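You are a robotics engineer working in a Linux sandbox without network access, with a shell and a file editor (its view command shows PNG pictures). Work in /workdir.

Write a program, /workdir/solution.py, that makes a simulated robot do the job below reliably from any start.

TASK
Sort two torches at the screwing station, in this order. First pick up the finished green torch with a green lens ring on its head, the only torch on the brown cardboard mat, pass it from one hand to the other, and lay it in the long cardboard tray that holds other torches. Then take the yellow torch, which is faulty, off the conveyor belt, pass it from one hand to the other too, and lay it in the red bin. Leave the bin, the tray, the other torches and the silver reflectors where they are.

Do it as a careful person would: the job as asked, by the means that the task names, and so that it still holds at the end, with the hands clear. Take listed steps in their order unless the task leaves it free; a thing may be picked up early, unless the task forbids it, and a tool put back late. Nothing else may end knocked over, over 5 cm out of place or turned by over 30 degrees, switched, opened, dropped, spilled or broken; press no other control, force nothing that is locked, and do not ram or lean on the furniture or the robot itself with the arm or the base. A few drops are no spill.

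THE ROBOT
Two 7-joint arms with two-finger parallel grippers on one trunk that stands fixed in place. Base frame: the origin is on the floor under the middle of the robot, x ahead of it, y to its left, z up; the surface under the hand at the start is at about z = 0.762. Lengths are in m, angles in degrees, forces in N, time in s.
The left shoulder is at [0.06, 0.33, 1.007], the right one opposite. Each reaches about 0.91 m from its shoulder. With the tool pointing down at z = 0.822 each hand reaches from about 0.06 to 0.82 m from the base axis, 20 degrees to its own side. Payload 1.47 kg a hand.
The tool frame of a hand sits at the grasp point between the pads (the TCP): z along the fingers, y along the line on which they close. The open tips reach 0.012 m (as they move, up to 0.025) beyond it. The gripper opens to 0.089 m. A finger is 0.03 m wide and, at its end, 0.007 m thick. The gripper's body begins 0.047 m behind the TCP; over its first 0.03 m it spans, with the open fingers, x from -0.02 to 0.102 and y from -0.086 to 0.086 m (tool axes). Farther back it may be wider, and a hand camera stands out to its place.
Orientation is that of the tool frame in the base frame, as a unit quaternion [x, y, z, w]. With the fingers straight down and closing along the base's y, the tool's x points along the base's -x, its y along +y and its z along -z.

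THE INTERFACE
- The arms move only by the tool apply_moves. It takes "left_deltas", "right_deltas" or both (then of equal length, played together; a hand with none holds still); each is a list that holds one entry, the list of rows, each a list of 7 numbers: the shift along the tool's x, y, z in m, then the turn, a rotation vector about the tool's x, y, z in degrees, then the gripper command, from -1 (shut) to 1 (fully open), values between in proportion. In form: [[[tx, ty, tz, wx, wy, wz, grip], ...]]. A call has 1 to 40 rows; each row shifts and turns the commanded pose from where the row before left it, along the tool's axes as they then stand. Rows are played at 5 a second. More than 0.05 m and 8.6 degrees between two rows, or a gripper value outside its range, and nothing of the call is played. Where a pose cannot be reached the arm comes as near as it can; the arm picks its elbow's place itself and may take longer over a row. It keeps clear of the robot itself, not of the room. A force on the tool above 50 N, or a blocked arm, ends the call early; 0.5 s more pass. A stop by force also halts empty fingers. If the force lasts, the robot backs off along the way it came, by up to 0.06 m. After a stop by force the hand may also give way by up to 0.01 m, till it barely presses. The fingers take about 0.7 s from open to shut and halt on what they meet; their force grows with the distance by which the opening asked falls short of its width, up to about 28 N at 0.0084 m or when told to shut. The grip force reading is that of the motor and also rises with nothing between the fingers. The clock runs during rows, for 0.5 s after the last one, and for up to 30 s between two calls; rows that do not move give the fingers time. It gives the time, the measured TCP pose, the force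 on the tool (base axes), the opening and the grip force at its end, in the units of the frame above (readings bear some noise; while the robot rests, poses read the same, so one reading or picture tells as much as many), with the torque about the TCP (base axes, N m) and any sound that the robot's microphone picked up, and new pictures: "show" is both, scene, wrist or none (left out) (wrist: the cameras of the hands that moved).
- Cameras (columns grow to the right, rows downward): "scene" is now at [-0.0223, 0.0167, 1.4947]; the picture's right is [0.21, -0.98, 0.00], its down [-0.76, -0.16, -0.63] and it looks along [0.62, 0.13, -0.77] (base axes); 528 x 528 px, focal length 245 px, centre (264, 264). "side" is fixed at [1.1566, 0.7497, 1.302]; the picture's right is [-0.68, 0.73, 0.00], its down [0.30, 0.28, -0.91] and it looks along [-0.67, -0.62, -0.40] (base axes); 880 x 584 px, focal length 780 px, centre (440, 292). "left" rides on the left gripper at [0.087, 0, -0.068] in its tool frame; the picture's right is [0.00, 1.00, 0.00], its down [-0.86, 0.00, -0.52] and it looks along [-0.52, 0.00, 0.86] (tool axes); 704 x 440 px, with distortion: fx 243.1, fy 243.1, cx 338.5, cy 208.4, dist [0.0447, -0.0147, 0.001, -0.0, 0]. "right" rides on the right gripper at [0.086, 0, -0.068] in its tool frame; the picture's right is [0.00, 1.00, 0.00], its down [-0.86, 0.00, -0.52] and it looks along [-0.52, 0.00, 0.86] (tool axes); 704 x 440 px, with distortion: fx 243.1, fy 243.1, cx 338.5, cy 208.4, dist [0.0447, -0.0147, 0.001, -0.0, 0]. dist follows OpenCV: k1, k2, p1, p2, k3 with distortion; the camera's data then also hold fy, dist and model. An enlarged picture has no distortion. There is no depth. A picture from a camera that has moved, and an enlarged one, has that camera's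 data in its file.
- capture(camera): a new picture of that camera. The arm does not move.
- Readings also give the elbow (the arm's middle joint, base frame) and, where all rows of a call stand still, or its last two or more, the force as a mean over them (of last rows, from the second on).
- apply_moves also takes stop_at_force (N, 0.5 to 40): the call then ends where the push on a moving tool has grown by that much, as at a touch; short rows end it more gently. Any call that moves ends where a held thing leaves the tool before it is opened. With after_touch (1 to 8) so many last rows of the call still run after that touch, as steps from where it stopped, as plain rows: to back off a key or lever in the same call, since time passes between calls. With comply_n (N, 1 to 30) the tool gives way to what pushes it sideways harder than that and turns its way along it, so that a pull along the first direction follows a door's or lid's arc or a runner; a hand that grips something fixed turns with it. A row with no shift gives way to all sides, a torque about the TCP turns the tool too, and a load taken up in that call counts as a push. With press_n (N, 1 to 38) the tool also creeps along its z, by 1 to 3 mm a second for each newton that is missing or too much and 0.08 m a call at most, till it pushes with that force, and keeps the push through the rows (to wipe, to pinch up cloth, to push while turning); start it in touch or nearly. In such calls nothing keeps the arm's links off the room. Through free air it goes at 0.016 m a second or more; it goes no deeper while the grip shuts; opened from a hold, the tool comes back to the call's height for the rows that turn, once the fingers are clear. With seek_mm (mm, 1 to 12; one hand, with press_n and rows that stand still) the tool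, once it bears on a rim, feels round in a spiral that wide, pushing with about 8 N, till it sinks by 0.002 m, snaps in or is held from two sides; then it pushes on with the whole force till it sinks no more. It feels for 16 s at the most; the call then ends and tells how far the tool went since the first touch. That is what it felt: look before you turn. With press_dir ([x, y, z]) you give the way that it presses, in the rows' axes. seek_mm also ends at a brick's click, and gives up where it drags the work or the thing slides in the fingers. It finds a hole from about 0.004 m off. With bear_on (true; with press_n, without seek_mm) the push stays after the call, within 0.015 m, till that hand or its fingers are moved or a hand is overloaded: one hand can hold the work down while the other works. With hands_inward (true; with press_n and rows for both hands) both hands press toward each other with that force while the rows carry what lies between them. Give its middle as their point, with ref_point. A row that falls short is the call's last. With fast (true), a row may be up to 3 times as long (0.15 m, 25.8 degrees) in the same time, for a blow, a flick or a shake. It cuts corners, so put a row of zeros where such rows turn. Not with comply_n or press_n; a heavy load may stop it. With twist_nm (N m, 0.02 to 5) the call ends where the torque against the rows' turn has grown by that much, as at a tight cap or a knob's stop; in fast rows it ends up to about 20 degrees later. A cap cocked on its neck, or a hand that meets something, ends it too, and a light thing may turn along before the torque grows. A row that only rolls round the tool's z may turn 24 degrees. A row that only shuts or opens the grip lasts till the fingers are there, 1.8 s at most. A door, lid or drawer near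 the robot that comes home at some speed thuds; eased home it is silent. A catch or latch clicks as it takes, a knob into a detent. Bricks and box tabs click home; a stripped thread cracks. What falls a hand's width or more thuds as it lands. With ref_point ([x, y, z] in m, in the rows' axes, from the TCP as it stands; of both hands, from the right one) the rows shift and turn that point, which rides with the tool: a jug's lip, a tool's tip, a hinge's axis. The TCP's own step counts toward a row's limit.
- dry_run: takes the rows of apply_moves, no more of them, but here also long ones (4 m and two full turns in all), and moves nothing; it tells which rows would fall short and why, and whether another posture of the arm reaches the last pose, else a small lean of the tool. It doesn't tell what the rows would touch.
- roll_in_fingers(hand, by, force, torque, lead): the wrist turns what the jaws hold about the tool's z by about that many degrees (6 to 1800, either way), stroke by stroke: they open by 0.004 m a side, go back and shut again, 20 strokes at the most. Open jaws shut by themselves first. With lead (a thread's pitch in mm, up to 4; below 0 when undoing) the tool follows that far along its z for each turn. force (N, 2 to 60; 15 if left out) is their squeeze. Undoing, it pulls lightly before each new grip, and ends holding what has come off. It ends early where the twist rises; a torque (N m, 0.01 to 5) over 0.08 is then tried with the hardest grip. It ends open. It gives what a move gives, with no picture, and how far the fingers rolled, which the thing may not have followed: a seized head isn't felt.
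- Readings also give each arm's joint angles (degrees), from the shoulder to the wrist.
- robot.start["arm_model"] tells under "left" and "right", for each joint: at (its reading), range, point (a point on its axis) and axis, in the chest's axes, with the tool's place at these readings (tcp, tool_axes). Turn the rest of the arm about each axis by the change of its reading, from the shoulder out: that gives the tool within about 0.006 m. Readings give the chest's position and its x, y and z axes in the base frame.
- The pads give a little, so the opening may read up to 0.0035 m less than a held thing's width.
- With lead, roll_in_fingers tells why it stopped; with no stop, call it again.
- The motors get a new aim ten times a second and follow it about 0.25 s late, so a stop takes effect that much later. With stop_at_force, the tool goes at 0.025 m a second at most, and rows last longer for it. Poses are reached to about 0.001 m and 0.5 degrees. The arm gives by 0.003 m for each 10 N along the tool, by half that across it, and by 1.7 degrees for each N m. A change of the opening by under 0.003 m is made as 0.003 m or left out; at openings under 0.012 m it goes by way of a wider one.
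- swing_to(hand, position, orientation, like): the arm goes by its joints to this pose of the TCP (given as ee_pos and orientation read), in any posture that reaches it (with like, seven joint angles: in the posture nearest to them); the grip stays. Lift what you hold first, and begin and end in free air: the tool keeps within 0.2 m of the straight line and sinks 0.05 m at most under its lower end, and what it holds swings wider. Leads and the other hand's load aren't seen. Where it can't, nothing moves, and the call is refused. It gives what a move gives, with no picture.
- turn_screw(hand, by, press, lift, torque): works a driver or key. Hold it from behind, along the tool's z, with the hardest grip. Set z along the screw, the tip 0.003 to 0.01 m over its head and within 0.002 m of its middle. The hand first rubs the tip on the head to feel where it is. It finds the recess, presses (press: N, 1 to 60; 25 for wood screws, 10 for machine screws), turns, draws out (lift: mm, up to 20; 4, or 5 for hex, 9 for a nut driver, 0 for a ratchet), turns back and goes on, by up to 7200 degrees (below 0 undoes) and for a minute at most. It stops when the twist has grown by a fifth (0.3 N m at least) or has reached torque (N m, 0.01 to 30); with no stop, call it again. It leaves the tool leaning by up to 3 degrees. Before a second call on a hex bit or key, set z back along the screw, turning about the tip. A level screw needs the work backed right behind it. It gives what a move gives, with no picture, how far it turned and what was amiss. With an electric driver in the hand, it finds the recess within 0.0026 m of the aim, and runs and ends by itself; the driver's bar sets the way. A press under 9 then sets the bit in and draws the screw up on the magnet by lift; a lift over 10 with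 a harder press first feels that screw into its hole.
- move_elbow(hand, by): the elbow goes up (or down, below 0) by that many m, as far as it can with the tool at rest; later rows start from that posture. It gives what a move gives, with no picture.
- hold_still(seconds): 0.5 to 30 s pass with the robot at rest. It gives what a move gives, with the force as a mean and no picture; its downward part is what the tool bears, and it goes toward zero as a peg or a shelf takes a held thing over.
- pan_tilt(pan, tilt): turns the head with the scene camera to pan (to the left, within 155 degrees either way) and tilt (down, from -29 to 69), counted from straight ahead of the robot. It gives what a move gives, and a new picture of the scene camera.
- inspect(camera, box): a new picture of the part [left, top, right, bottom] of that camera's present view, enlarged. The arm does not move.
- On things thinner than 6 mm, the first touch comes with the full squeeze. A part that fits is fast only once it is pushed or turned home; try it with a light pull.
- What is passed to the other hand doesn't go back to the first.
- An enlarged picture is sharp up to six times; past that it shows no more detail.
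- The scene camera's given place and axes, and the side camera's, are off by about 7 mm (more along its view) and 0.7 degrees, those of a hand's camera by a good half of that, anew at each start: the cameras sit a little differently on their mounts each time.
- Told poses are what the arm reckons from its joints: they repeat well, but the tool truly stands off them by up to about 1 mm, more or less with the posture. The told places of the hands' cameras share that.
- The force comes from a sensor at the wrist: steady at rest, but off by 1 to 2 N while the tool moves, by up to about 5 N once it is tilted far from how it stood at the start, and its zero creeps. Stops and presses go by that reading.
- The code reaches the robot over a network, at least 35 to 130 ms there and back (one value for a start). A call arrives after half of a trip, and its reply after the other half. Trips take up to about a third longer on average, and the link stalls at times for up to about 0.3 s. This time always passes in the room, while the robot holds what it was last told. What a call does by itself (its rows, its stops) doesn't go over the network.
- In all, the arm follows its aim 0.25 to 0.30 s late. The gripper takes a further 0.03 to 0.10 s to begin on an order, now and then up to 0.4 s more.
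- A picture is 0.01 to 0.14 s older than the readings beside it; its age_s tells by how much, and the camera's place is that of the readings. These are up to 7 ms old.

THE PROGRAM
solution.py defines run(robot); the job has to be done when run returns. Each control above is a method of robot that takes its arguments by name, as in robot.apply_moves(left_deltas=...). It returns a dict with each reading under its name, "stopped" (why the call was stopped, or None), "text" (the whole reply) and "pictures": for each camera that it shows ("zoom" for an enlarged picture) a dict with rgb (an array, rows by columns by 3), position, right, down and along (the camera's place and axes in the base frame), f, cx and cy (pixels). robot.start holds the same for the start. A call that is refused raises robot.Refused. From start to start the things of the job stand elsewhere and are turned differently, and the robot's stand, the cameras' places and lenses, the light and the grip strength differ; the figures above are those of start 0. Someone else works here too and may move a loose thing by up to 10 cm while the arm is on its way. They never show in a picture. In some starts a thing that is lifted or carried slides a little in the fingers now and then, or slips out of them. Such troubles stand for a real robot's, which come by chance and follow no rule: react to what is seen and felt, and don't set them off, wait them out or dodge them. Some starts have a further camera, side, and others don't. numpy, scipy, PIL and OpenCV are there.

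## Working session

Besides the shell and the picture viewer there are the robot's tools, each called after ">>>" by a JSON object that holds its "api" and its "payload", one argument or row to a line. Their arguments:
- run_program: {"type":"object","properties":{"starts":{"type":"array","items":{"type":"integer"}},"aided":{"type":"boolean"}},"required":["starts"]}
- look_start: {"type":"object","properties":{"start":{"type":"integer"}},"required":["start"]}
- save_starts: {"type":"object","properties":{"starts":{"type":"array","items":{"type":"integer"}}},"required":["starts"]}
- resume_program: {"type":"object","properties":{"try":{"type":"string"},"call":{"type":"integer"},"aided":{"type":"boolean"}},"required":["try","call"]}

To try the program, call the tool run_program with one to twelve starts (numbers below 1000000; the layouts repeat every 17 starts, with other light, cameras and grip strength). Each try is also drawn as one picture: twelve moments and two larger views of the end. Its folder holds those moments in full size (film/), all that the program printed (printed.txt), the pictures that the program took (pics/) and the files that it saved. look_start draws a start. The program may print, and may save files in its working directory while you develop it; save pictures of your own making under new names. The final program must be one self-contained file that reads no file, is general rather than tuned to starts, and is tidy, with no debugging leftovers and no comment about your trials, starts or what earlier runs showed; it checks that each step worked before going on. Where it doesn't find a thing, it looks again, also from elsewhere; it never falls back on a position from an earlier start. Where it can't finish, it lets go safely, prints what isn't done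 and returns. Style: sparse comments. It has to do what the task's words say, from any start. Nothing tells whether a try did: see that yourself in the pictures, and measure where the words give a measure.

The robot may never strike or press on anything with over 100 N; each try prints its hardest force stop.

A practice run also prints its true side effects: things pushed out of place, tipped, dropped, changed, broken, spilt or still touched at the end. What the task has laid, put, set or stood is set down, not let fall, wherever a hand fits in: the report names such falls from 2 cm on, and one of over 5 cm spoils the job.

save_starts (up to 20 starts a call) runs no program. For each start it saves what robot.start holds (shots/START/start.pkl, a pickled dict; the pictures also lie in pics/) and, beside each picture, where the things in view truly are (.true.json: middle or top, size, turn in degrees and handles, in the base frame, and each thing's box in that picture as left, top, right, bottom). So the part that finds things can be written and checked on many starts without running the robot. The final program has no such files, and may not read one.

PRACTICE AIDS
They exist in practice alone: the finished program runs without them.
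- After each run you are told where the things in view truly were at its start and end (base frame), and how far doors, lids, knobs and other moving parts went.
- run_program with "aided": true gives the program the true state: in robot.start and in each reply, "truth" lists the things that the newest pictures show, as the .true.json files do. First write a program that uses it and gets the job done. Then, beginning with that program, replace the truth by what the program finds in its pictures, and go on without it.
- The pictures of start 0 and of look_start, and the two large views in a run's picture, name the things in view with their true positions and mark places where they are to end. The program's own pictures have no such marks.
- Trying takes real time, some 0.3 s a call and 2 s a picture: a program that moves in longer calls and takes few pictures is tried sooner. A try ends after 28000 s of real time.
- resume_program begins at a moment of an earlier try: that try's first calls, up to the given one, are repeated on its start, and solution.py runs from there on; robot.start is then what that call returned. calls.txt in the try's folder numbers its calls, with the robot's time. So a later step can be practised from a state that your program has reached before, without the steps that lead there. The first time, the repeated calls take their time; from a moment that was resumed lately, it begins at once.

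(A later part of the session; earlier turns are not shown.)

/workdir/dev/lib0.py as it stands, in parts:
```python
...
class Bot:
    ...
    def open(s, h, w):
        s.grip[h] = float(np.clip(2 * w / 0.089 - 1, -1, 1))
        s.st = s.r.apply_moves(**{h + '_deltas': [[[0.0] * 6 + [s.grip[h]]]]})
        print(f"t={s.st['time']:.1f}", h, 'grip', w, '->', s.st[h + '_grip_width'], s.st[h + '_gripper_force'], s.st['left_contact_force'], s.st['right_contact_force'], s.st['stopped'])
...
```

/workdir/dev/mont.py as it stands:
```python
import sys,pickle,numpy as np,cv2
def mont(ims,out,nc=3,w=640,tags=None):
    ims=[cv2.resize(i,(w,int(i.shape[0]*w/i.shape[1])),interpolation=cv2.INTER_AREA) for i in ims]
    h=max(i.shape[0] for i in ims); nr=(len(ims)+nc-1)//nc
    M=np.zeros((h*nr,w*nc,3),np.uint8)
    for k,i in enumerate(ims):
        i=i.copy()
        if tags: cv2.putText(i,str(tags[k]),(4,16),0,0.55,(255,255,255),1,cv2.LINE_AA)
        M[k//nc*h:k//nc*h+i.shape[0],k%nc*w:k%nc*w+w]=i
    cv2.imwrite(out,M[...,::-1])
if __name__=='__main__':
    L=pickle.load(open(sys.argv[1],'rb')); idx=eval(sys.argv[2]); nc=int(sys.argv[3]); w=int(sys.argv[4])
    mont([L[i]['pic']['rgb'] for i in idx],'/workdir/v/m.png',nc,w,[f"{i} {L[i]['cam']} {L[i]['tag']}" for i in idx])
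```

View /workdir/v/m.png

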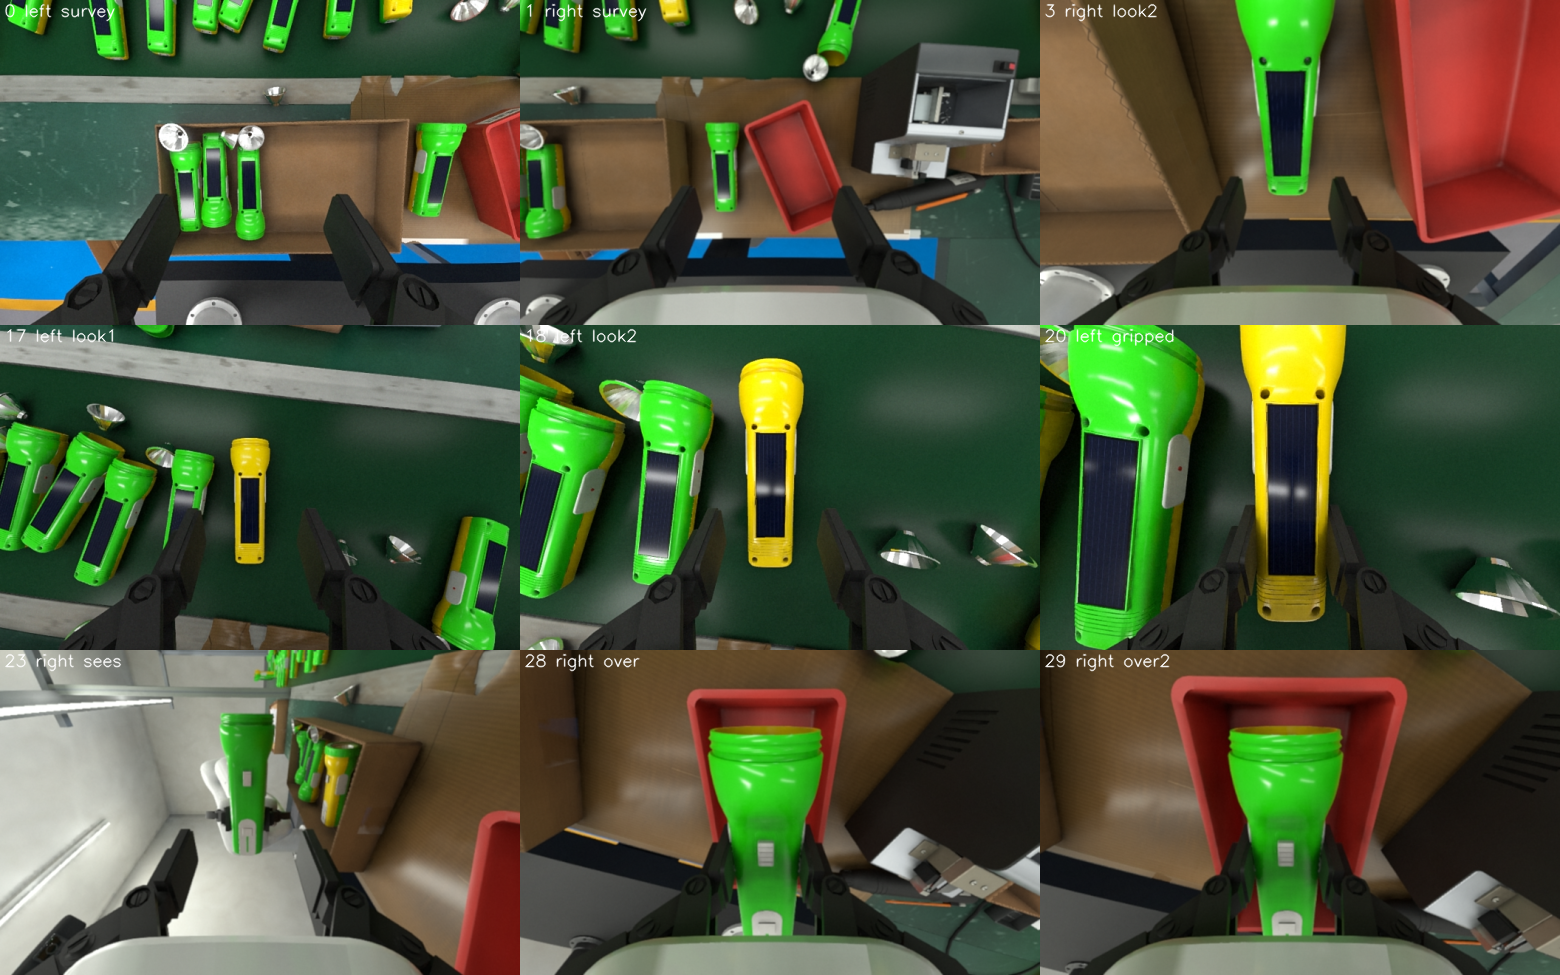

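>>> {"api": "save_starts", "payload": {
  "starts": [117,118,119,120,121,122,123,124,125,126,127,128,129,130,131,132,133,134,135,136]
}}

```text
shots/117: start.pkl, pics/000_scene.true.json, pics/000_right.true.json, pics/000_left.true.json, pics/000_side.true.json
shots/118: start.pkl, pics/000_scene.true.json, pics/000_right.true.json, pics/000_left.true.json, pics/000_side.true.json
shots/119: start.pkl, pics/000_scene.true.json, pics/000_right.true.json, pics/000_left.true.json, pics/000_side.true.json
shots/120: start.pkl, pics/000_scene.true.json, pics/000_right.true.json, pics/000_left.true.json, pics/000_side.true.json
shots/121: start.pkl, pics/000_scene.true.json, pics/000_right.true.json, pics/000_left.true.json, pics/000_side.true.json
shots/122: start.pkl, pics/000_scene.true.json, pics/000_right.true.json, pics/000_left.true.json, pics/000_side.true.json
shots/123: start.pkl, pics/000_scene.true.json, pics/000_right.true.json, pics/000_left.true.json, pics/000_side.true.json
shots/124: start.pkl, pics/000_scene.true.json, pics/000_right.true.json, pics/000_left.true.json, pics/000_side.true.json
shots/125: start.pkl, pics/000_scene.true.json, pics/000_right.true.json, pics/000_left.true.json, pics/000_side.true.json
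shots/126: start.pkl, pics/000_scene.true.json, pics/000_right.true.json, pics/000_left.true.json, pics/000_side.true.json
shots/127: start.pkl, pics/000_scene.true.json, pics/000_right.true.json, pics/000_left.true.json, pics/000_side.true.json
shots/128: start.pkl, pics/000_scene.true.json, pics/000_right.true.json, pics/000_left.true.json, pics/000_side.true.json
shots/129: start.pkl, pics/000_scene.true.json, pics/000_right.true.json, pics/000_left.true.json, pics/000_side.true.json
shots/130: start.pkl, pics/000_scene.true.json, pics/000_right.true.json, pics/000_left.true.json, pics/000_side.true.json
shots/131: start.pkl, pics/000_scene.true.json, pics/000_right.true.json, pics/000_left.true.json, pics/000_side.true.json
shots/132: start.pkl, pics/000_scene.true.json, pics/000_right.true.json, pics/000_left.true.json, pics/000_side.true.json
shots/133: start.pkl, pics/000_scene.true.json, pics/000_right.true.json, pics/000_left.true.json, pics/000_side.true.json
shots/134: start.pkl, pics/000_scene.true.json, pics/000_right.true.json, pics/000_left.true.json, pics/000_side.true.json
shots/135: start.pkl, pics/000_scene.true.json, pics/000_right.true.json, pics/000_left.true.json, pics/000_side.true.json
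shots/136: start.pkl, pics/000_scene.true.json, pics/000_right.true.json, pics/000_left.true.json, pics/000_side.true.json
```

```bash
cd /workdir && cat > /tmp/col.py <<'E'
import pickle,json,glob,numpy as np,cv2,os
np.set_printoptions(precision=2,suppress=True,linewidth=170)
def proj(p,P):
    d=np.array(P)-p['position']; x=np.array([d@p['right'],d@p['down'],d@p['along']])
    K=np.array([[p['f'],0,p['cx']],[0,p.get('fy',p['f']),p['cy']],[0,0,1]])
    return cv2.projectPoints(x[None],np.zeros(3),np.zeros(3),K,np.array(p.get('dist',np.zeros(5)),float))[0].ravel()
acc={}
for d in sorted(glob.glob('shots/*'),key=lambda s:int(s.split('/')[1])):
    st=pickle.load(open(d+'/start.pkl','rb'))
    T={}
    for c in st['pictures']:
        for x in json.load(open(f'{d}/pics/000_{c}.true.json'))['things']: T[x['name']+('T' if 'top' in x else '')]=x
    g=np.array(T['green-ringed torch']['centre']); y=np.array(T['unscrewed torch']['centre']); b=np.array(T['red reject binT']['top']); t=np.array(T['cardboard trayT']['top'])
    sg=np.sign(T['screwed torch']['centre'][1]-t[1])
    pts=dict(green=g+[0.065,0,0.03],mat=g+[0.12,0.0,-0.023],bin=b,tray=t-[0,sg*0.09,0],belt=y+[-0.11,0.03,-0.02],yellow=y+[0.065,0.008,0.03],bench=g+[0,0.72,-0.023])
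    for c in ('scene','left','right'):
        p=st['pictures'][c]
        for k,P in pts.items():
            if c=='right' and k in('tray','yellow','belt','bench') or c=='left' and k in('bin',): continue
            u,v=proj(p,P).round().astype(int)
            if 2<u<p['rgb'].shape[1]-2 and 2<v<p['rgb'].shape[0]-2:
                acc.setdefault((k,c),[]).append(np.median(p['rgb'][v-1:v+2,u-1:u+2].reshape(-1,3),0))
    if 'side' not in st['pictures']: print(d,'no side')
    f=[ (round(st['pictures'][c]['f']),st['pictures'][c]['rgb'].shape[:2]) for c in('scene','left','right')]
    acc.setdefault(('f',''),[]).append([x[0] for x in f])
for k,v in sorted(acc.items()):
    v=np.array(v,float); q=[0,10,50,90,100]
    if k[0]=='f': print(v.min(0),v.max(0)); continue
    print(k,len(v),'G',np.percentile(v[:,1],q),'R/G',np.percentile(v[:,0]/v[:,1],q),'B/G',np.percentile(v[:,2]/v[:,1],q))
E
python3 /tmp/col.py
```

```text
('belt', 'left') 37 G [41.  44.  51.  56.4 66. ] R/G [0.3  0.32 0.36 0.39 0.4 ] B/G [0.52 0.55 0.57 0.61 0.62]
('belt', 'scene') 37 G [39.  41.2 46.  52.  55. ] R/G [0.35 0.36 0.39 0.42 0.47] B/G [0.53 0.57 0.61 0.64 0.65]
('bench', 'left') 24 G [ 64.   75.   83.   91.7 102. ] R/G [0.51 0.52 0.55 0.6  0.64] B/G [0.8  0.81 0.84 0.87 0.88]
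('bench', 'scene') 37 G [66.  71.2 77.  87.  89. ] R/G [0.5  0.52 0.55 0.57 0.58] B/G [0.81 0.82 0.85 0.88 0.9 ]
('bin', 'right') 36 G [ 49.   57.5  66.5  83.5 116. ] R/G [2.19 2.49 2.79 3.03 3.14] B/G [0.87 0.9  0.94 0.97 0.99]
('bin', 'scene') 37 G [40.  46.  53.  59.4 69. ] R/G [2.71 2.88 3.1  3.38 3.5 ] B/G [0.86 0.88 0.91 0.94 0.98]
[198. 243. 243.] [271. 243. 243.]
('green', 'left') 37 G [174.  186.6 209.  232.4 253. ] R/G [0.2  0.23 0.25 0.33 0.55] B/G [0.15 0.16 0.18 0.27 0.48]
('green', 'right') 37 G [174.  191.4 226.  250.4 255. ] R/G [0.22 0.26 0.33 0.44 0.68] B/G [0.17 0.19 0.29 0.42 0.66]
('green', 'scene') 37 G [118. 171. 193. 216. 227.] R/G [0.23 0.26 0.28 0.34 0.7 ] B/G [0.18 0.19 0.22 0.29 0.47]
('mat', 'left') 37 G [ 58.   62.8  73.  120.  187. ] R/G [0.23 0.61 1.29 1.39 1.41] B/G [0.09 0.33 0.63 0.69 0.76]
('mat', 'right') 37 G [ 68.   80.8 123.  190.8 207. ] R/G [0.2  0.27 0.77 1.23 1.27] B/G [0.13 0.21 0.56 0.76 0.86]
('mat', 'scene') 37 G [ 92. 147. 187. 215. 218.] R/G [0.24 0.27 0.32 0.51 1.14] B/G [0.18 0.2  0.25 0.39 0.83]
('tray', 'left') 37 G [ 80.   83.   99.  113.4 152. ] R/G [1.21 1.28 1.32 1.37 1.41] B/G [0.66 0.67 0.7  0.72 0.73]
('tray', 'scene') 37 G [ 75.   82.6  92.  100.  110. ] R/G [1.21 1.25 1.31 1.36 1.38] B/G [0.67 0.69 0.71 0.73 0.75]
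('yellow', 'left') 37 G [164.  185.6 214.  235.4 254. ] R/G [0.96 1.06 1.11 1.15 1.2 ] B/G [0.03 0.09 0.19 0.31 0.55]
('yellow', 'scene') 37 G [ 42.  101.2 198.  216.  224. ] R/G [0.78 1.01 1.13 1.16 1.2 ] B/G [0.12 0.14 0.24 0.38 0.92]
```

```bash
cd /workdir && cat > dev/shapefit.py <<'E'
import pickle,numpy as np,cv2,sys
from scipy.spatial.transform import Rotation as Rot
from scipy.optimize import least_squares
np.set_printoptions(precision=4,suppress=True,linewidth=170)
L=pickle.load(open('runs/002_start0/log.pkl','rb'))
V=[]
for l in L[3:12]:
    p=l['pic']; K=np.array([[p['f'],0,p['cx']],[0,p['fy'],p['cy']],[0,0,1]])
    im=cv2.undistort(p['rgb'],K,p['dist']); f=im.astype(np.float32)
    m=((f[...,1]-f[...,2])/(f[...,1]+100)>0.32)&(f[...,1]>0.62*f[...,0])
    R=np.c_[p['right'],p['down'],p['along']]
    c=K@R.T@(np.array([0.474+0.05,-0.035,0.79])-p['position']); c=c[:2]/c[2]
    cs,_=cv2.findContours(cv2.morphologyEx(m.astype(np.uint8),cv2.MORPH_CLOSE,np.ones((3,3))),cv2.RETR_EXTERNAL,cv2.CHAIN_APPROX_NONE)
    c=max(cs,key=lambda k:cv2.pointPolygonTest(k,tuple(map(float,c)),True))[:,0].astype(float)
    t=np.roll(c,-3,0)-np.roll(c,3,0); t/=np.linalg.norm(t,axis=1)[:,None]+1e-9; c=c+0.5*np.c_[-t[:,1],t[:,0]]
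    c=c[(c[:,1]>4)][::4]
    V.append((K,R,p['position'],c,im))
S=np.array([0.028,0.036,0.044,0.052,0.060,0.0735])
def sdf(P,x):
    s0,A0,B0,A1,B1,C,rho,r0,r1,rr=x[:10]; r=x[10:15]; nb=x[15:18]
    s,w,n=P[...,0],P[...,1],P[...,2]
    ks=np.r_[s0,S]
    A=np.interp(s,ks,np.r_[A0,A1,r]); B=np.interp(s,ks,np.r_[B0,B1,nb,r[3:]]); Cc=np.interp(s,ks,np.r_[C,C,0.7*nb[0],0.9*nb[1],nb[2],r[3:]])
    q=np.stack([abs(w)-A+Cc,abs(n)-B+Cc],-1); d=np.linalg.norm(np.maximum(q,0),axis=-1)+np.minimum(q.max(-1),0)-Cc
    def cap(d,e,k): return np.hypot(np.maximum(d+k,0),np.maximum(e+k,0))+np.minimum(np.maximum(d,e)+k,0)-k
    return np.minimum(cap(d,np.maximum(s0-s,s-0.08),rho),cap(np.hypot(w,n)-rr,np.maximum(r0-s,s-r1),0.001))
x0=np.array([-0.084,0.02,0.015,0.021,0.017,0.009,0.004,0.0735,0.0865,0.03, .022,.025,.0265,.0275,.0275, .02,.024,.026])
Rt=Rot.from_euler('y',-5.2,degrees=True).as_matrix(); ct=np.array([0.474,-0.035,0.7853])
def res(y):
    x=y[:18]; out=[]
    for K,R,pos,c,im in V:
        R2=R@Rot.from_rotvec(y[21:24]).as_matrix(); o=Rt.T@(pos+R@y[18:21]-ct)
        d=np.c_[c,np.ones(len(c))]@np.linalg.inv(K).T@R2.T@Rt; d/=np.linalg.norm(d,axis=1)[:,None]
        tc=-(d@o); t=tc[:,None]+np.linspace(-.1,.1,60); D=sdf(o+d[:,None]*t[...,None],x)
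        t=t[np.arange(len(t)),D.argmin(1)][:,None]+np.linspace(-.004,.004,17); out.append(sdf(o+d[:,None]*t[...,None],x).min(1)*1000)
    return np.r_[np.concatenate(out),(x-x0)*300]
r=least_squares(res,np.r_[x0,np.zeros(6)],loss='cauchy',f_scale=0.6,x_scale=0.001,diff_step=None,max_nfev=30)
print('s0,A0,B0,A1,B1,C,rho,r0,r1,rr',r.x[:10],'\nr',r.x[10:15],'nb',r.x[15:18],'\ncam',r.x[18:21],np.degrees(r.x[21:24]),'med',np.median(abs(r.fun)))
E
python3 dev/shapefit.py
```

```text
s0,A0,B0,A1,B1,C,rho,r0,r1,rr [-0.0831  0.0191  0.0135  0.0211  0.0041 -0.0053 -0.0022  0.0741  0.0883  0.0298] 
r [0.0209 0.0234 0.0265 0.0279 0.0284] nb [0.0148 0.0245 0.0262] 
cam [-0.0032  0.0006  0.0017] [-0.135   0.2735 -0.1951] med 0.6010421857558501
```

```bash
cd /workdir && sed -i 's/(x-x0)\*300\]/(x-x0)*300,np.repeat((x-x0)[[2,4,5,6]]*300,25)]/' dev/shapefit.py && cat >> dev/shapefit.py <<'E'
k=0
import matplotlib
E
sed -i '/^import matplotlib/d' dev/shapefit.py; cat >> dev/shapefit.py <<'E'
ims=[]
for K,R,pos,c,im in V:
    e=r.fun[k:k+len(c)]; k+=len(c); im=cv2.resize(im,None,fx=2,fy=2)
    for p,v in zip(c,e): cv2.circle(im,tuple((p*2+.5).round().astype(int)),2,(255,0,0) if v>1 else (0,0,255) if v<-1 else (255,255,255),-1)
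    m=(c.mean(0)*2).astype(int); im=cv2.copyMakeBorder(im,300,300,300,300,0); ims.append(im[m[1]:m[1]+600,m[0]:m[0]+600])
sys.path.insert(0,'dev'); from mont import mont; mont([ims[i] for i in (0,1,3,4,5,7)],'v/m.png',3,400)
E
python3 dev/shapefit.py
```

```text
s0,A0,B0,A1,B1,C,rho,r0,r1,rr [-0.0841  0.0203  0.0149  0.0207  0.0157  0.0095  0.0038  0.0743  0.0884  0.0299] 
r [0.0211 0.0234 0.0265 0.0279 0.0285] nb [0.0141 0.0238 0.0264] 
cam [-0.0033  0.0005  0.0013] [-0.1727  0.2856 -0.1336] med 0.5128224817221253
```

View /workdir/v/m.png

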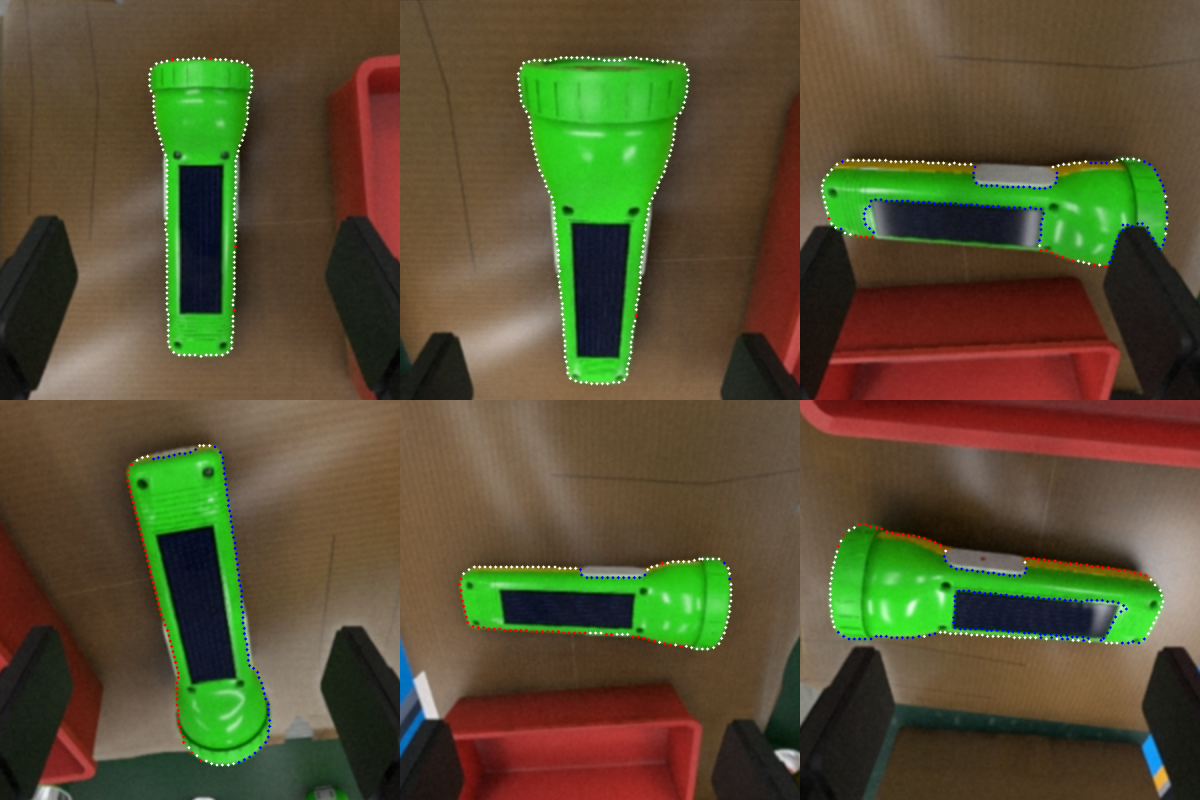

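```bash
cd /workdir && cat > dev/p1_geom.py <<'E'
"""Sort two torches: the green one into the tray, the yellow one into the red bin.

Each torch is picked up near its tail, offered sideways to the other hand, which
takes it by the middle from the opposite face, and lowered until it touches.
Things are found by fitting their outlines in the hand cameras' pictures.
"""
from functools import cached_property

import cv2
import numpy as np
from scipy.spatial.transform import Rotation

UP = np.array([0.0, 0.0, 1.0])
BENCH = 0.762
FLOOR = BENCH + 0.003                # inner floor of the tray and of the bin
BIN_SIZE = (0.210, 0.115, 0.060)
TRAY_SIZE = (0.226, 0.405, 0.067)
TRAY_WALL = 0.0075
TAIL = -0.084                        # the torch's x runs from tail to head, 0 at its middle
REST_HEIGHT = 0.023                  # of the torch's middle when it lies on a flat surface
REST_PITCH = 4.8                     # its wide head then lifts that end
MAX_OPENING = 0.089


def unit(v):
    return np.asarray(v, float) / np.linalg.norm(v)


def turn(axis, degrees):
    return Rotation.from_rotvec(unit(axis) * np.radians(degrees)).as_matrix()


def heading(yaw):
    return np.array([np.cos(np.radians(yaw)), np.sin(np.radians(yaw)), 0.0])


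def bearing(v):
    return np.degrees(np.arctan2(v[1], v[0]))


def wrap(angle, period=360.0):
    return (angle + period / 2) % period - period / 2


def frame(z, x):
    z = unit(z)
    x = unit(x - z * np.dot(x, z))
    return np.column_stack([x, np.cross(z, x), z])


class Pose:
    def __init__(self, p, R):
        self.p, self.R = np.array(p, float), np.array(R, float)

    def __mul__(self, other):
        return Pose(self(other.p), self.R @ other.R)

    def __call__(self, points):
        return np.asarray(points, float) @ self.R.T + self.p

    def inverse(self):
        return Pose(-self.R.T @ self.p, self.R.T)

    def shifted(self, by):
        return Pose(self.p + by, self.R)

    def nudged(self, step):
        """Shift and rotation vector along the pose's own axes."""
        return self * Pose(step[:3], Rotation.from_rotvec(step[3:]).as_matrix())

    def offset_to(self, other):
        rel = self.inverse() * other
        return np.r_[rel.p, Rotation.from_matrix(rel.R).as_rotvec()]

    @property
    def yaw(self):
        return bearing(self.R[:, 0])


def level(x, y, z, yaw, pitch=0.0):
    return Pose([x, y, z], turn(UP, yaw) @ turn([0, 1, 0], -pitch))


def downward(p, yaw=0.0, lean=0.0):
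    """Tool pointing down, camera toward yaw, fingertips leaning that way."""
    return Pose(p, turn(UP, yaw) @ turn([0, 1, 0], -lean) @ np.diag([1.0, -1.0, -1.0]))


def rounded(a, b, r, n=7):
    t = np.linspace(0, np.pi / 2, n)
    quarter = np.column_stack([a - r + r * np.cos(t), b - r + r * np.sin(t)])
    return np.vstack([quarter * s for s in ((1, 1), (-1, 1), (-1, -1), (1, -1))])


def loft(sections, axis):
    return np.vstack([np.insert(rounded(a, b, r), axis, at, axis=1) for at, a, b, r in sections])


def torch_shape(ringed):
    """Convex pieces of a torch."""
    body = [(TAIL, 0.0175, 0.0122, 0.007)]
    body += [(s, 0.0205, 0.0153, 0.009) for s in (TAIL + 0.004, -0.04, 0.0, 0.04)]
    head = [(0.036, 0.0208, 0.016, 0.011), (0.044, 0.0235, 0.022, 0.021)]
    head += [(s, r, r, r) for s, r in ((0.052, 0.026), (0.060, 0.0275), (0.084, 0.0275))]
    ring = [(s, 0.03, 0.03, 0.03) for s in (0.074, 0.0875)]
    return [loft(part, 0) for part in ([body, head, ring] if ringed else [body, head])]


def bin_shape():
    a, b, h = BIN_SIZE[0] / 2, BIN_SIZE[1] / 2, BIN_SIZE[2]
    return [loft([(0, a - 0.012, b - 0.012, 0.01), (h - 0.005, a, b, 0.012), (h, a, b, 0.012)], 2)]


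def block(x, ys, zs):
    return np.array([[i, j, k] for i in (-x, x) for j in ys for k in zs])


def gripper_shape(opening, margin=0.0):
    """Convex pieces of the fingers, their links and the palm, in the tool frame."""
    y = opening / 2
    z = 0.055 * np.sqrt(1 - min((y - 0.009) / 0.055, 1) ** 2) - 0.091
    m = margin
    pad = np.vstack([block(0.015 + m, (y - m, y + 0.007 + m), (z + 0.061 + m,)),
                     block(0.015 + m, (y - m, y + 0.013 + m), (z + 0.020,))])
    heel = np.vstack([block(0.015 + m, (y - m, y + 0.018 + m), (z + 0.020 + m,)),
                      block(0.015 + m, (y + 0.005 - m, y + 0.033 + m), (z - 0.003,))])
    link = np.vstack([block(0.015 + m, (y + 0.005 - m, y + 0.033 + m), (z + m,)),
                      block(0.015 + m, (0.02, y + 0.042 + m), (z - 0.03,))])
    palm = np.vstack([block(0.02 + m, (-0.045, 0.045), (-0.047 + m,)),
                      block(0.034 + m, (-0.055, 0.055), (-0.075,))])
    return [part * s for part in (pad, heel, link) for s in ([1, 1, 1], [1, -1, 1])] + [palm]


E
cat > dev/p2_vision.py <<'E'
class View:
    """An undistorted picture with its camera; `hidden` marks what cannot be judged."""

    def __init__(self, picture):
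        self.K = np.array([[picture["f"], 0, picture["cx"]],
                           [0, picture.get("fy", picture["f"]), picture["cy"]], [0, 0, 1.0]])
        axes = np.column_stack([picture[k] for k in ("right", "down", "along")])
        self.camera = Pose(picture["position"], Rotation.from_matrix(axes).as_matrix())
        dist = np.array(picture.get("dist", np.zeros(5)), float)
        rgb = np.ascontiguousarray(picture["rgb"])
        self.rgb = cv2.undistort(rgb, self.K, dist).astype(np.float32)
        seen = cv2.undistort(np.full(rgb.shape[:2], 255, np.uint8), self.K, dist)
        self.hidden = (seen < 250).astype(np.float32)

    def project(self, points):
        local = self.camera.inverse()(points)
        depth = local[..., 2]
        pixels = (local / np.maximum(depth, 1e-3)[..., None]) @ self.K.T
        return pixels[..., :2], depth

    def sample(self, image, pixels, outside=0.0):
        grid = np.clip(pixels, -1e4, 1e4).astype(np.float32)
        flat = grid.ndim == 2
        values = cv2.remap(image, grid[None] if flat else grid, None, cv2.INTER_LINEAR,
                           borderMode=cv2.BORDER_CONSTANT, borderValue=outside)
        return values[0] if flat else values

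    def silhouette(self, shape, pose):
        mask = np.zeros(self.hidden.shape, np.uint8)
        for piece in shape:
            pixels, depth = self.project(pose(piece))
            if (depth > 0.01).sum() >= 3:
                hull = cv2.convexHull(np.round(pixels[depth > 0.01]).astype(np.int32))
                cv2.fillConvexPoly(mask, hull, 1)
        return mask

    def hide(self, shape, pose, grow=0):
        mask = cv2.dilate(self.silhouette(shape, pose), np.ones((2 * grow + 1,) * 2, np.uint8))
        self.hidden = np.maximum(self.hidden, mask)

    @cached_property
    def plastic(self):
        """How far each pixel has the torches' bright green or yellow."""
        r, g, b = cv2.split(self.rgb)
        return ramp((g - b) / (g + 100), 0.22, 0.42) * ramp(g / (r + 1), 0.55, 0.68)

    @cached_property
    def yellow(self):
        return self.plastic * ramp(self.rgb[..., 0] / (self.rgb[..., 1] + 1), 0.7, 0.9)

    @cached_property
    def red(self):
        r, g, b = cv2.split(self.rgb)
        return ramp((r - g) / (r + 25), 0.28, 0.46) * ramp((b + 8) / (g + 8), 0.6, 0.8)

    @cached_property
    def card(self):
        r, g, b = cv2.split(cv2.GaussianBlur(self.rgb, (0, 0), 0.8))
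        return ramp((r - g) / (r + 25), 0.02, 0.12) * (1 - self.red) * (1 - self.plastic)

    @cached_property
    def tone(self):
        return np.log(cv2.GaussianBlur(self.rgb, (0, 0), 0.8) + 15)


def ramp(x, low, high):
    return np.clip((x - low) / (high - low), 0, 1).astype(np.float32)


def outline(shape, pose, view, spacing=4.0):
    """Points of the shape on its outline in the view, and their outward normals there."""
    hulls = []
    for piece in shape:
        pixels, depth = view.project(pose(piece))
        ahead = depth > 0.015
        if ahead.sum() >= 3:
            order = cv2.convexHull(pixels[ahead].astype(np.float32), returnPoints=False).ravel()
            hulls.append((piece[ahead][order], pixels[ahead][order]))
    points, normals = [np.empty((0, 3))], [np.empty((0, 2))]
    for i, (corners, pixels) in enumerate(hulls):
        edges = np.roll(pixels, -1, axis=0) - pixels
        lengths = np.linalg.norm(edges, axis=1) + 1e-9
        ends = np.cumsum(lengths)
        at = np.arange(0, ends[-1], max(spacing, ends[-1] / 400))
        k = np.searchsorted(ends, at)
        share = 1 - (ends[k] - at) / lengths[k]
        mine = corners[k] + (np.roll(corners, -1, axis=0) - corners)[k] * share[:, None]
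        outward = edges[k][:, ::-1] * [1, -1] / lengths[k, None]
        keep = np.ones(len(mine), bool)
        spots = view.project(pose(mine))[0] + outward
        for j, (_, other) in enumerate(hulls):
            if j != i:
                sides = (np.roll(other, -1, axis=0) - other)[:, ::-1] * [1, -1]
                keep &= (spots @ sides.T - (other * sides).sum(1)).max(1) > 0
        points.append(mine[keep])
        normals.append(outward[keep])
    return np.vstack(points), np.vstack(normals)


class Solid:
    """A thing whose outline is the edge of a coloured patch."""

    def __init__(self, shape, colour):
        self.shape, self.colour = shape, colour

    def contour(self, pose, view):
        return outline(self.shape, pose, view)

    def edges(self, view, lines):
        v = view.sample(getattr(view, self.colour), lines)
        return (v[:, :-4] + v[:, 1:-3] - v[:, 3:-1] - v[:, 4:]) / 2


def match_edges(model, pose, view, reach):
    """For each visible contour point, the offset to the best edge along its normal."""
    points, normals = model.contour(pose, view)
    pixels, depth = view.project(pose(points))
    if len(points):
        near = pixels[:, None] + normals[:, None] * np.array([-3.0, 0.0, 3.0])[:, None]
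        visible = (depth > 0.015) & (view.sample(view.hidden, near, 1.0).max(1) < 0.3)
        points, normals, pixels, depth = (a[visible] for a in (points, normals, pixels, depth))
    if not len(points):
        return points, normals, np.empty(0), np.empty(0), np.empty(0)
    limit = np.clip(reach * view.K[0, 0] / depth, 2.5, 60)
    steps = np.arange(-int(limit.max()) - 3, int(limit.max()) + 4.0)
    lines = pixels[:, None] + normals[:, None] * steps[:, None]
    strength = model.edges(view, lines) * (view.sample(view.hidden, lines[:, 2:-2], 1.0) < 0.3)
    steps = steps[2:-2]
    ratio = np.abs(steps) / limit[:, None]
    best = np.argmax(strength * np.where(ratio <= 1, 1 - 0.3 * ratio, 0), axis=1)
    window = np.abs(steps - steps[best][:, None]) <= 2
    mass = np.maximum(strength, 0) ** 2 * window + 1e-9 * window
    offsets = (mass * steps).sum(1) / mass.sum(1)
    found = (strength[np.arange(len(best)), best] > 0.35) & (np.abs(offsets) <= limit)
    return points, normals, offsets, found, limit


def track(model, pose, views, spread, reaches=(0.016, 0.016, 0.010, 0.006, 0.004, 0.003)):
    """Fit the pose to the views. `spread` is how far it may give along and about its axes.

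    Returns the pose, the share of the visible contour that lies on an edge, and the count.
    """
    start = pose
    stiffness = 1 / np.r_[spread[:3], np.radians(spread[3:])]
    for reach in reaches:
        J, wanted, limits = [], [], []
        for view in views:
            points, normals, offsets, found, limit = match_edges(model, pose, view, reach)
            if not found.any():
                continue
            points, normals = points[found], normals[found]
            here = view.project(pose(points))[0]
            moved = [view.project(pose.nudged(d)(points))[0] - here for d in np.eye(6) * 1e-5]
            J.append(np.column_stack([(m * normals).sum(1) / 1e-5 for m in moved]))
            wanted.append(offsets[found])
            limits.append(limit[found])
        if not J:
            return pose, 0.0, 0
        J, wanted, limits = np.vstack(J), np.concatenate(wanted), np.concatenate(limits)
        step, pull = np.zeros(6), -start.offset_to(pose) * stiffness
        for tolerance in (2.0, 0.7, 0.4, 0.25):
            scale = np.maximum(tolerance * limits, 0.8)
            weight = 0.35 / np.sqrt(1 + ((wanted - J @ step) / scale) ** 2)
            step = np.linalg.lstsq(np.vstack([J * weight[:, None], np.diag(stiffness)]),
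                                   np.r_[wanted * weight, pull], rcond=None)[0]
        pose = pose.nudged(step)
    return (pose, *support(model, pose, views))


def support(model, pose, views, reach=0.0025):
    found = np.concatenate([match_edges(model, pose, view, reach)[3] for view in views])
    return (found.mean() if len(found) else 0.0), len(found)


E
cat > dev/t_err.py <<'E'
import pickle,glob,sys,time
exec(open('/workdir/dev/p1_geom.py').read()+open('/workdir/dev/p2_vision.py').read())
np.set_printoptions(precision=1,suppress=True,linewidth=170)
def tool(st,h): return Pose(st[h+'_ee_pos'],Rotation.from_quat(st[h+'_orientation']).as_matrix())
def mk(l):
    v=View(l['pic']); h=l['cam']
    if h in('left','right'): v.hide(gripper_shape(l['st'][h+'_grip_width'],0.002),tool(l['st'],h))
    return v
def th(l,n):
    for x in l['truth']:
        if x['name']==n and 'centre' in x: return x
def draw(v,items):
    im=v.rgb.astype(np.uint8).copy(); im[v.hidden>0.3]=im[v.hidden>0.3]//2+[0,0,90]
    for model,pose in items:
        pts,nr,off,found,lim=match_edges(model,pose,v,0.0025)
        for p,f in zip(v.project(pose(pts))[0],found): cv2.circle(im,tuple(np.round(p).astype(int)),1,(255,255,255) if f else (255,0,255),-1)
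    return im
if __name__=='__main__':
    G=Solid(torch_shape(True),'plastic'); Y=Solid(torch_shape(False),'plastic'); B=Solid(bin_shape(),'red')
    ims=[]
    for d in sorted(glob.glob('/workdir/runs/003_*')):
        L=pickle.load(open(d+'/log.pkl','rb')); out=[]
        for i,n,M in [(1,'green-ringed torch',G),(2,'green-ringed torch',G),(3,'green-ringed torch',G),(1,'reject bin',B),(17,'unscrewed torch',Y),(18,'unscrewed torch',Y)]:
            x=th(L[i],n)
            if not x: continue
            v=mk(L[i]); c=x['centre']
            T=level(c[0],c[1],BENCH,x['yaw']+90) if M is B else level(*c,x['yaw']+90,90-x['tilt'])
            t0=time.time(); P,s,k=track(M,T.shifted([0.008,-0.008,0]),[v],[.03,.03,.01,1,1,10] if M is not B else [.03,.03,.01,.1,.1,10])
            out.append(f"{(P.p-T.p)*1000} {wrap(P.yaw-T.yaw):.1f} {s:.2f}")
            if d.endswith('2') and i in(1,3,18): ims.append(draw(v,[(M,P)]))
        print(d[-6:],' | '.join(out),round(time.time()-t0,2))
    sys.path.insert(0,'/workdir/dev'); from mont import mont; mont(ims,'/workdir/v/m.png',2,704)
E
python3 dev/t_err.py
```

```text
start1 [ 0.   3.9 -2.9] 0.1 1.00 | [ 0.5  3.4 -3.3] 0.0 1.00 | [-4.1  2.4 -3.7] -0.1 1.00 | [3.6 6.1 2.9] -0.6 1.00 | [ 0.4 -2.8  5.3] -0.2 1.00 | [-0.  -2.5  2.1] -0.3 1.00 0.01
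start2 [ 1.   3.4 -2.1] 0.1 1.00 | [ 1.3  3.1 -2.9] 0.1 1.00 | [-3.5  1.9 -4.5] -0.2 1.00 | [2.4 5.1 6.6] -0.3 1.00 | [-1.4  1.   7.8] -0.3 1.00 | [-1.1  0.4  7.5] -0.4 1.00 0.02
start3 [2.6 4.9 2.4] 0.1 0.98 | [1.8 4.6 2.2] 0.1 1.00 | [0.5 3.5 0. ] -0.1 1.00 | [ 7.   8.6 11.1] -0.0 1.00 | [ 0.5 -4.5 10.6] -0.5 1.00 | [ 1.4 -4.2  9.6] -0.5 1.00 0.01
start4 [1.4 4.3 5.3] -0.3 0.91 | [0.6 3.1 6. ] 0.3 1.00 | [1.5 2.7 3.7] 0.1 1.00 | [ 4.4  1.8 17.1] 0.1 1.00 | [ 1.9 -1.7  3.1] -0.4 1.00 | [ 1.6 -1.3  1.5] -0.4 1.00 0.01
start5 [0.9 1.4 6.5] 0.3 0.92 | [-0.1  0.1  7.4] 0.4 1.00 | [ 1.6 -0.8  5. ] 0.1 1.00 | [ 4.8  1.1 15.5] -0.3 1.00 | [4.1 4.8 1.4] 0.0 1.00 | [3.4 4.6 0.9] -0.0 1.00 0.01
start6 [-0.5  1.7  5.2] -0.4 0.90 | [-2.   0.9  5.7] -0.1 1.00 | [-0.6  0.2  5.8] -0.1 1.00 | [ 4.2  0.6 16. ] -1.0 1.00 | [2.6 1.8 1. ] -0.3 1.00 | [ 2.   1.6 -1.2] -0.2 1.00 0.01
```

View /workdir/v/m.png

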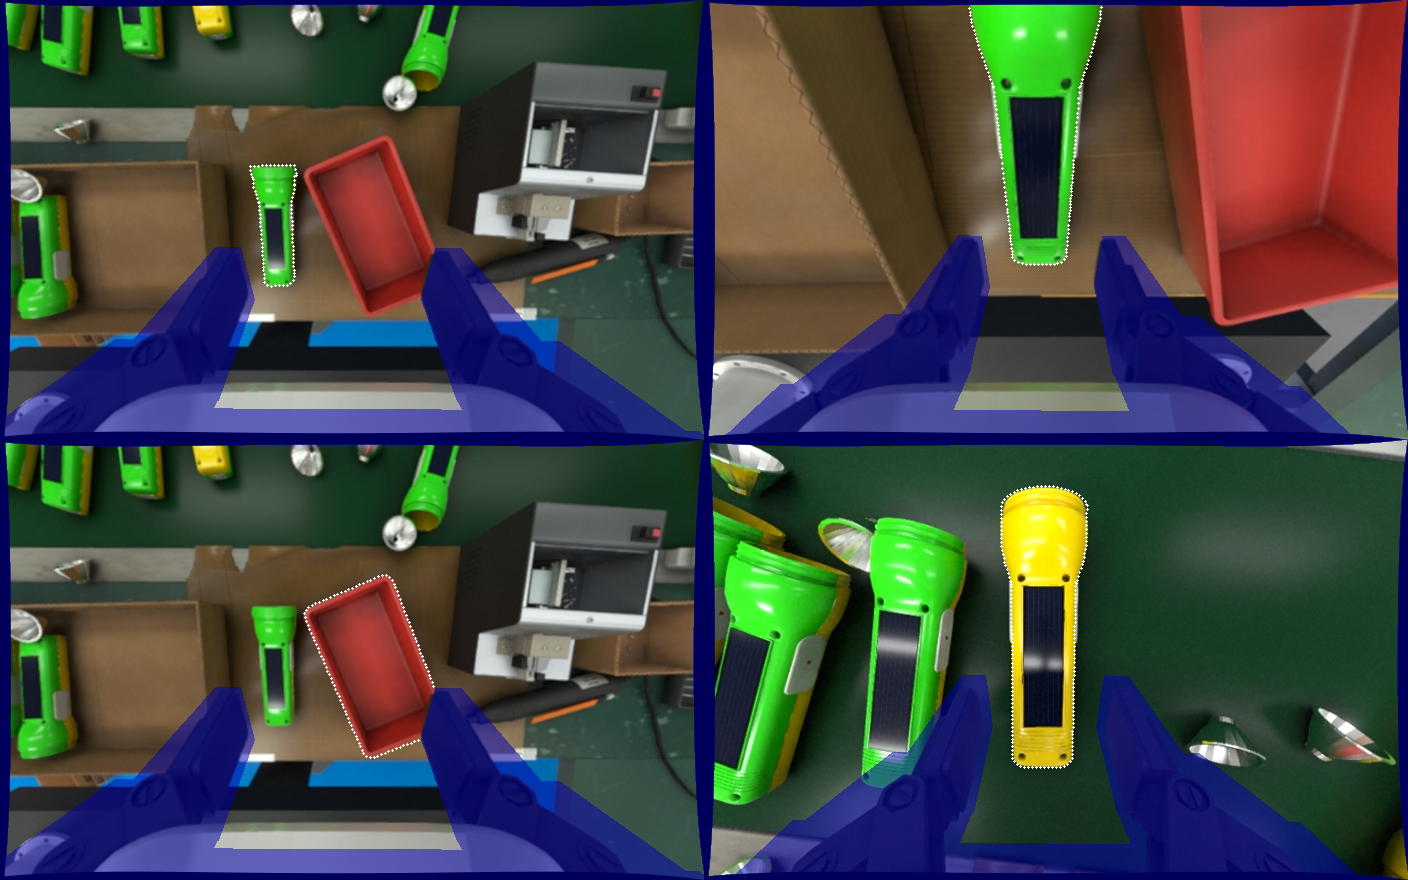

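```bash
cd /workdir && cat > /tmp/z.py <<'E'
import sys; sys.path.insert(0,'dev')
from t_err import *
from mont import mont
ims=[]
for d,i in [('runs/002_start0',3),('runs/003_start2',0),('runs/003_start4',1)]:
    L=pickle.load(open(d+'/log.pkl','rb')); l=L[i]; v=View(l['pic']); h=l['cam']
    im=(255*(v.rgb/255)**0.55).astype(np.uint8); im=cv2.resize(im,None,fx=4,fy=4,interpolation=cv2.INTER_CUBIC)
    for p in v.project(tool(l['st'],h)(gripper_shape(l['st'][h+'_grip_width'])[1]))[0]: cv2.circle(im,tuple(np.round(p*4+1.5).astype(int)),3,(255,0,0),-1)
    ims.append(im[235*4:415*4,130*4:270*4])
mont(ims,'v/m.png',3,520)
E
python3 /tmp/z.py
```

```text
(no output)
```

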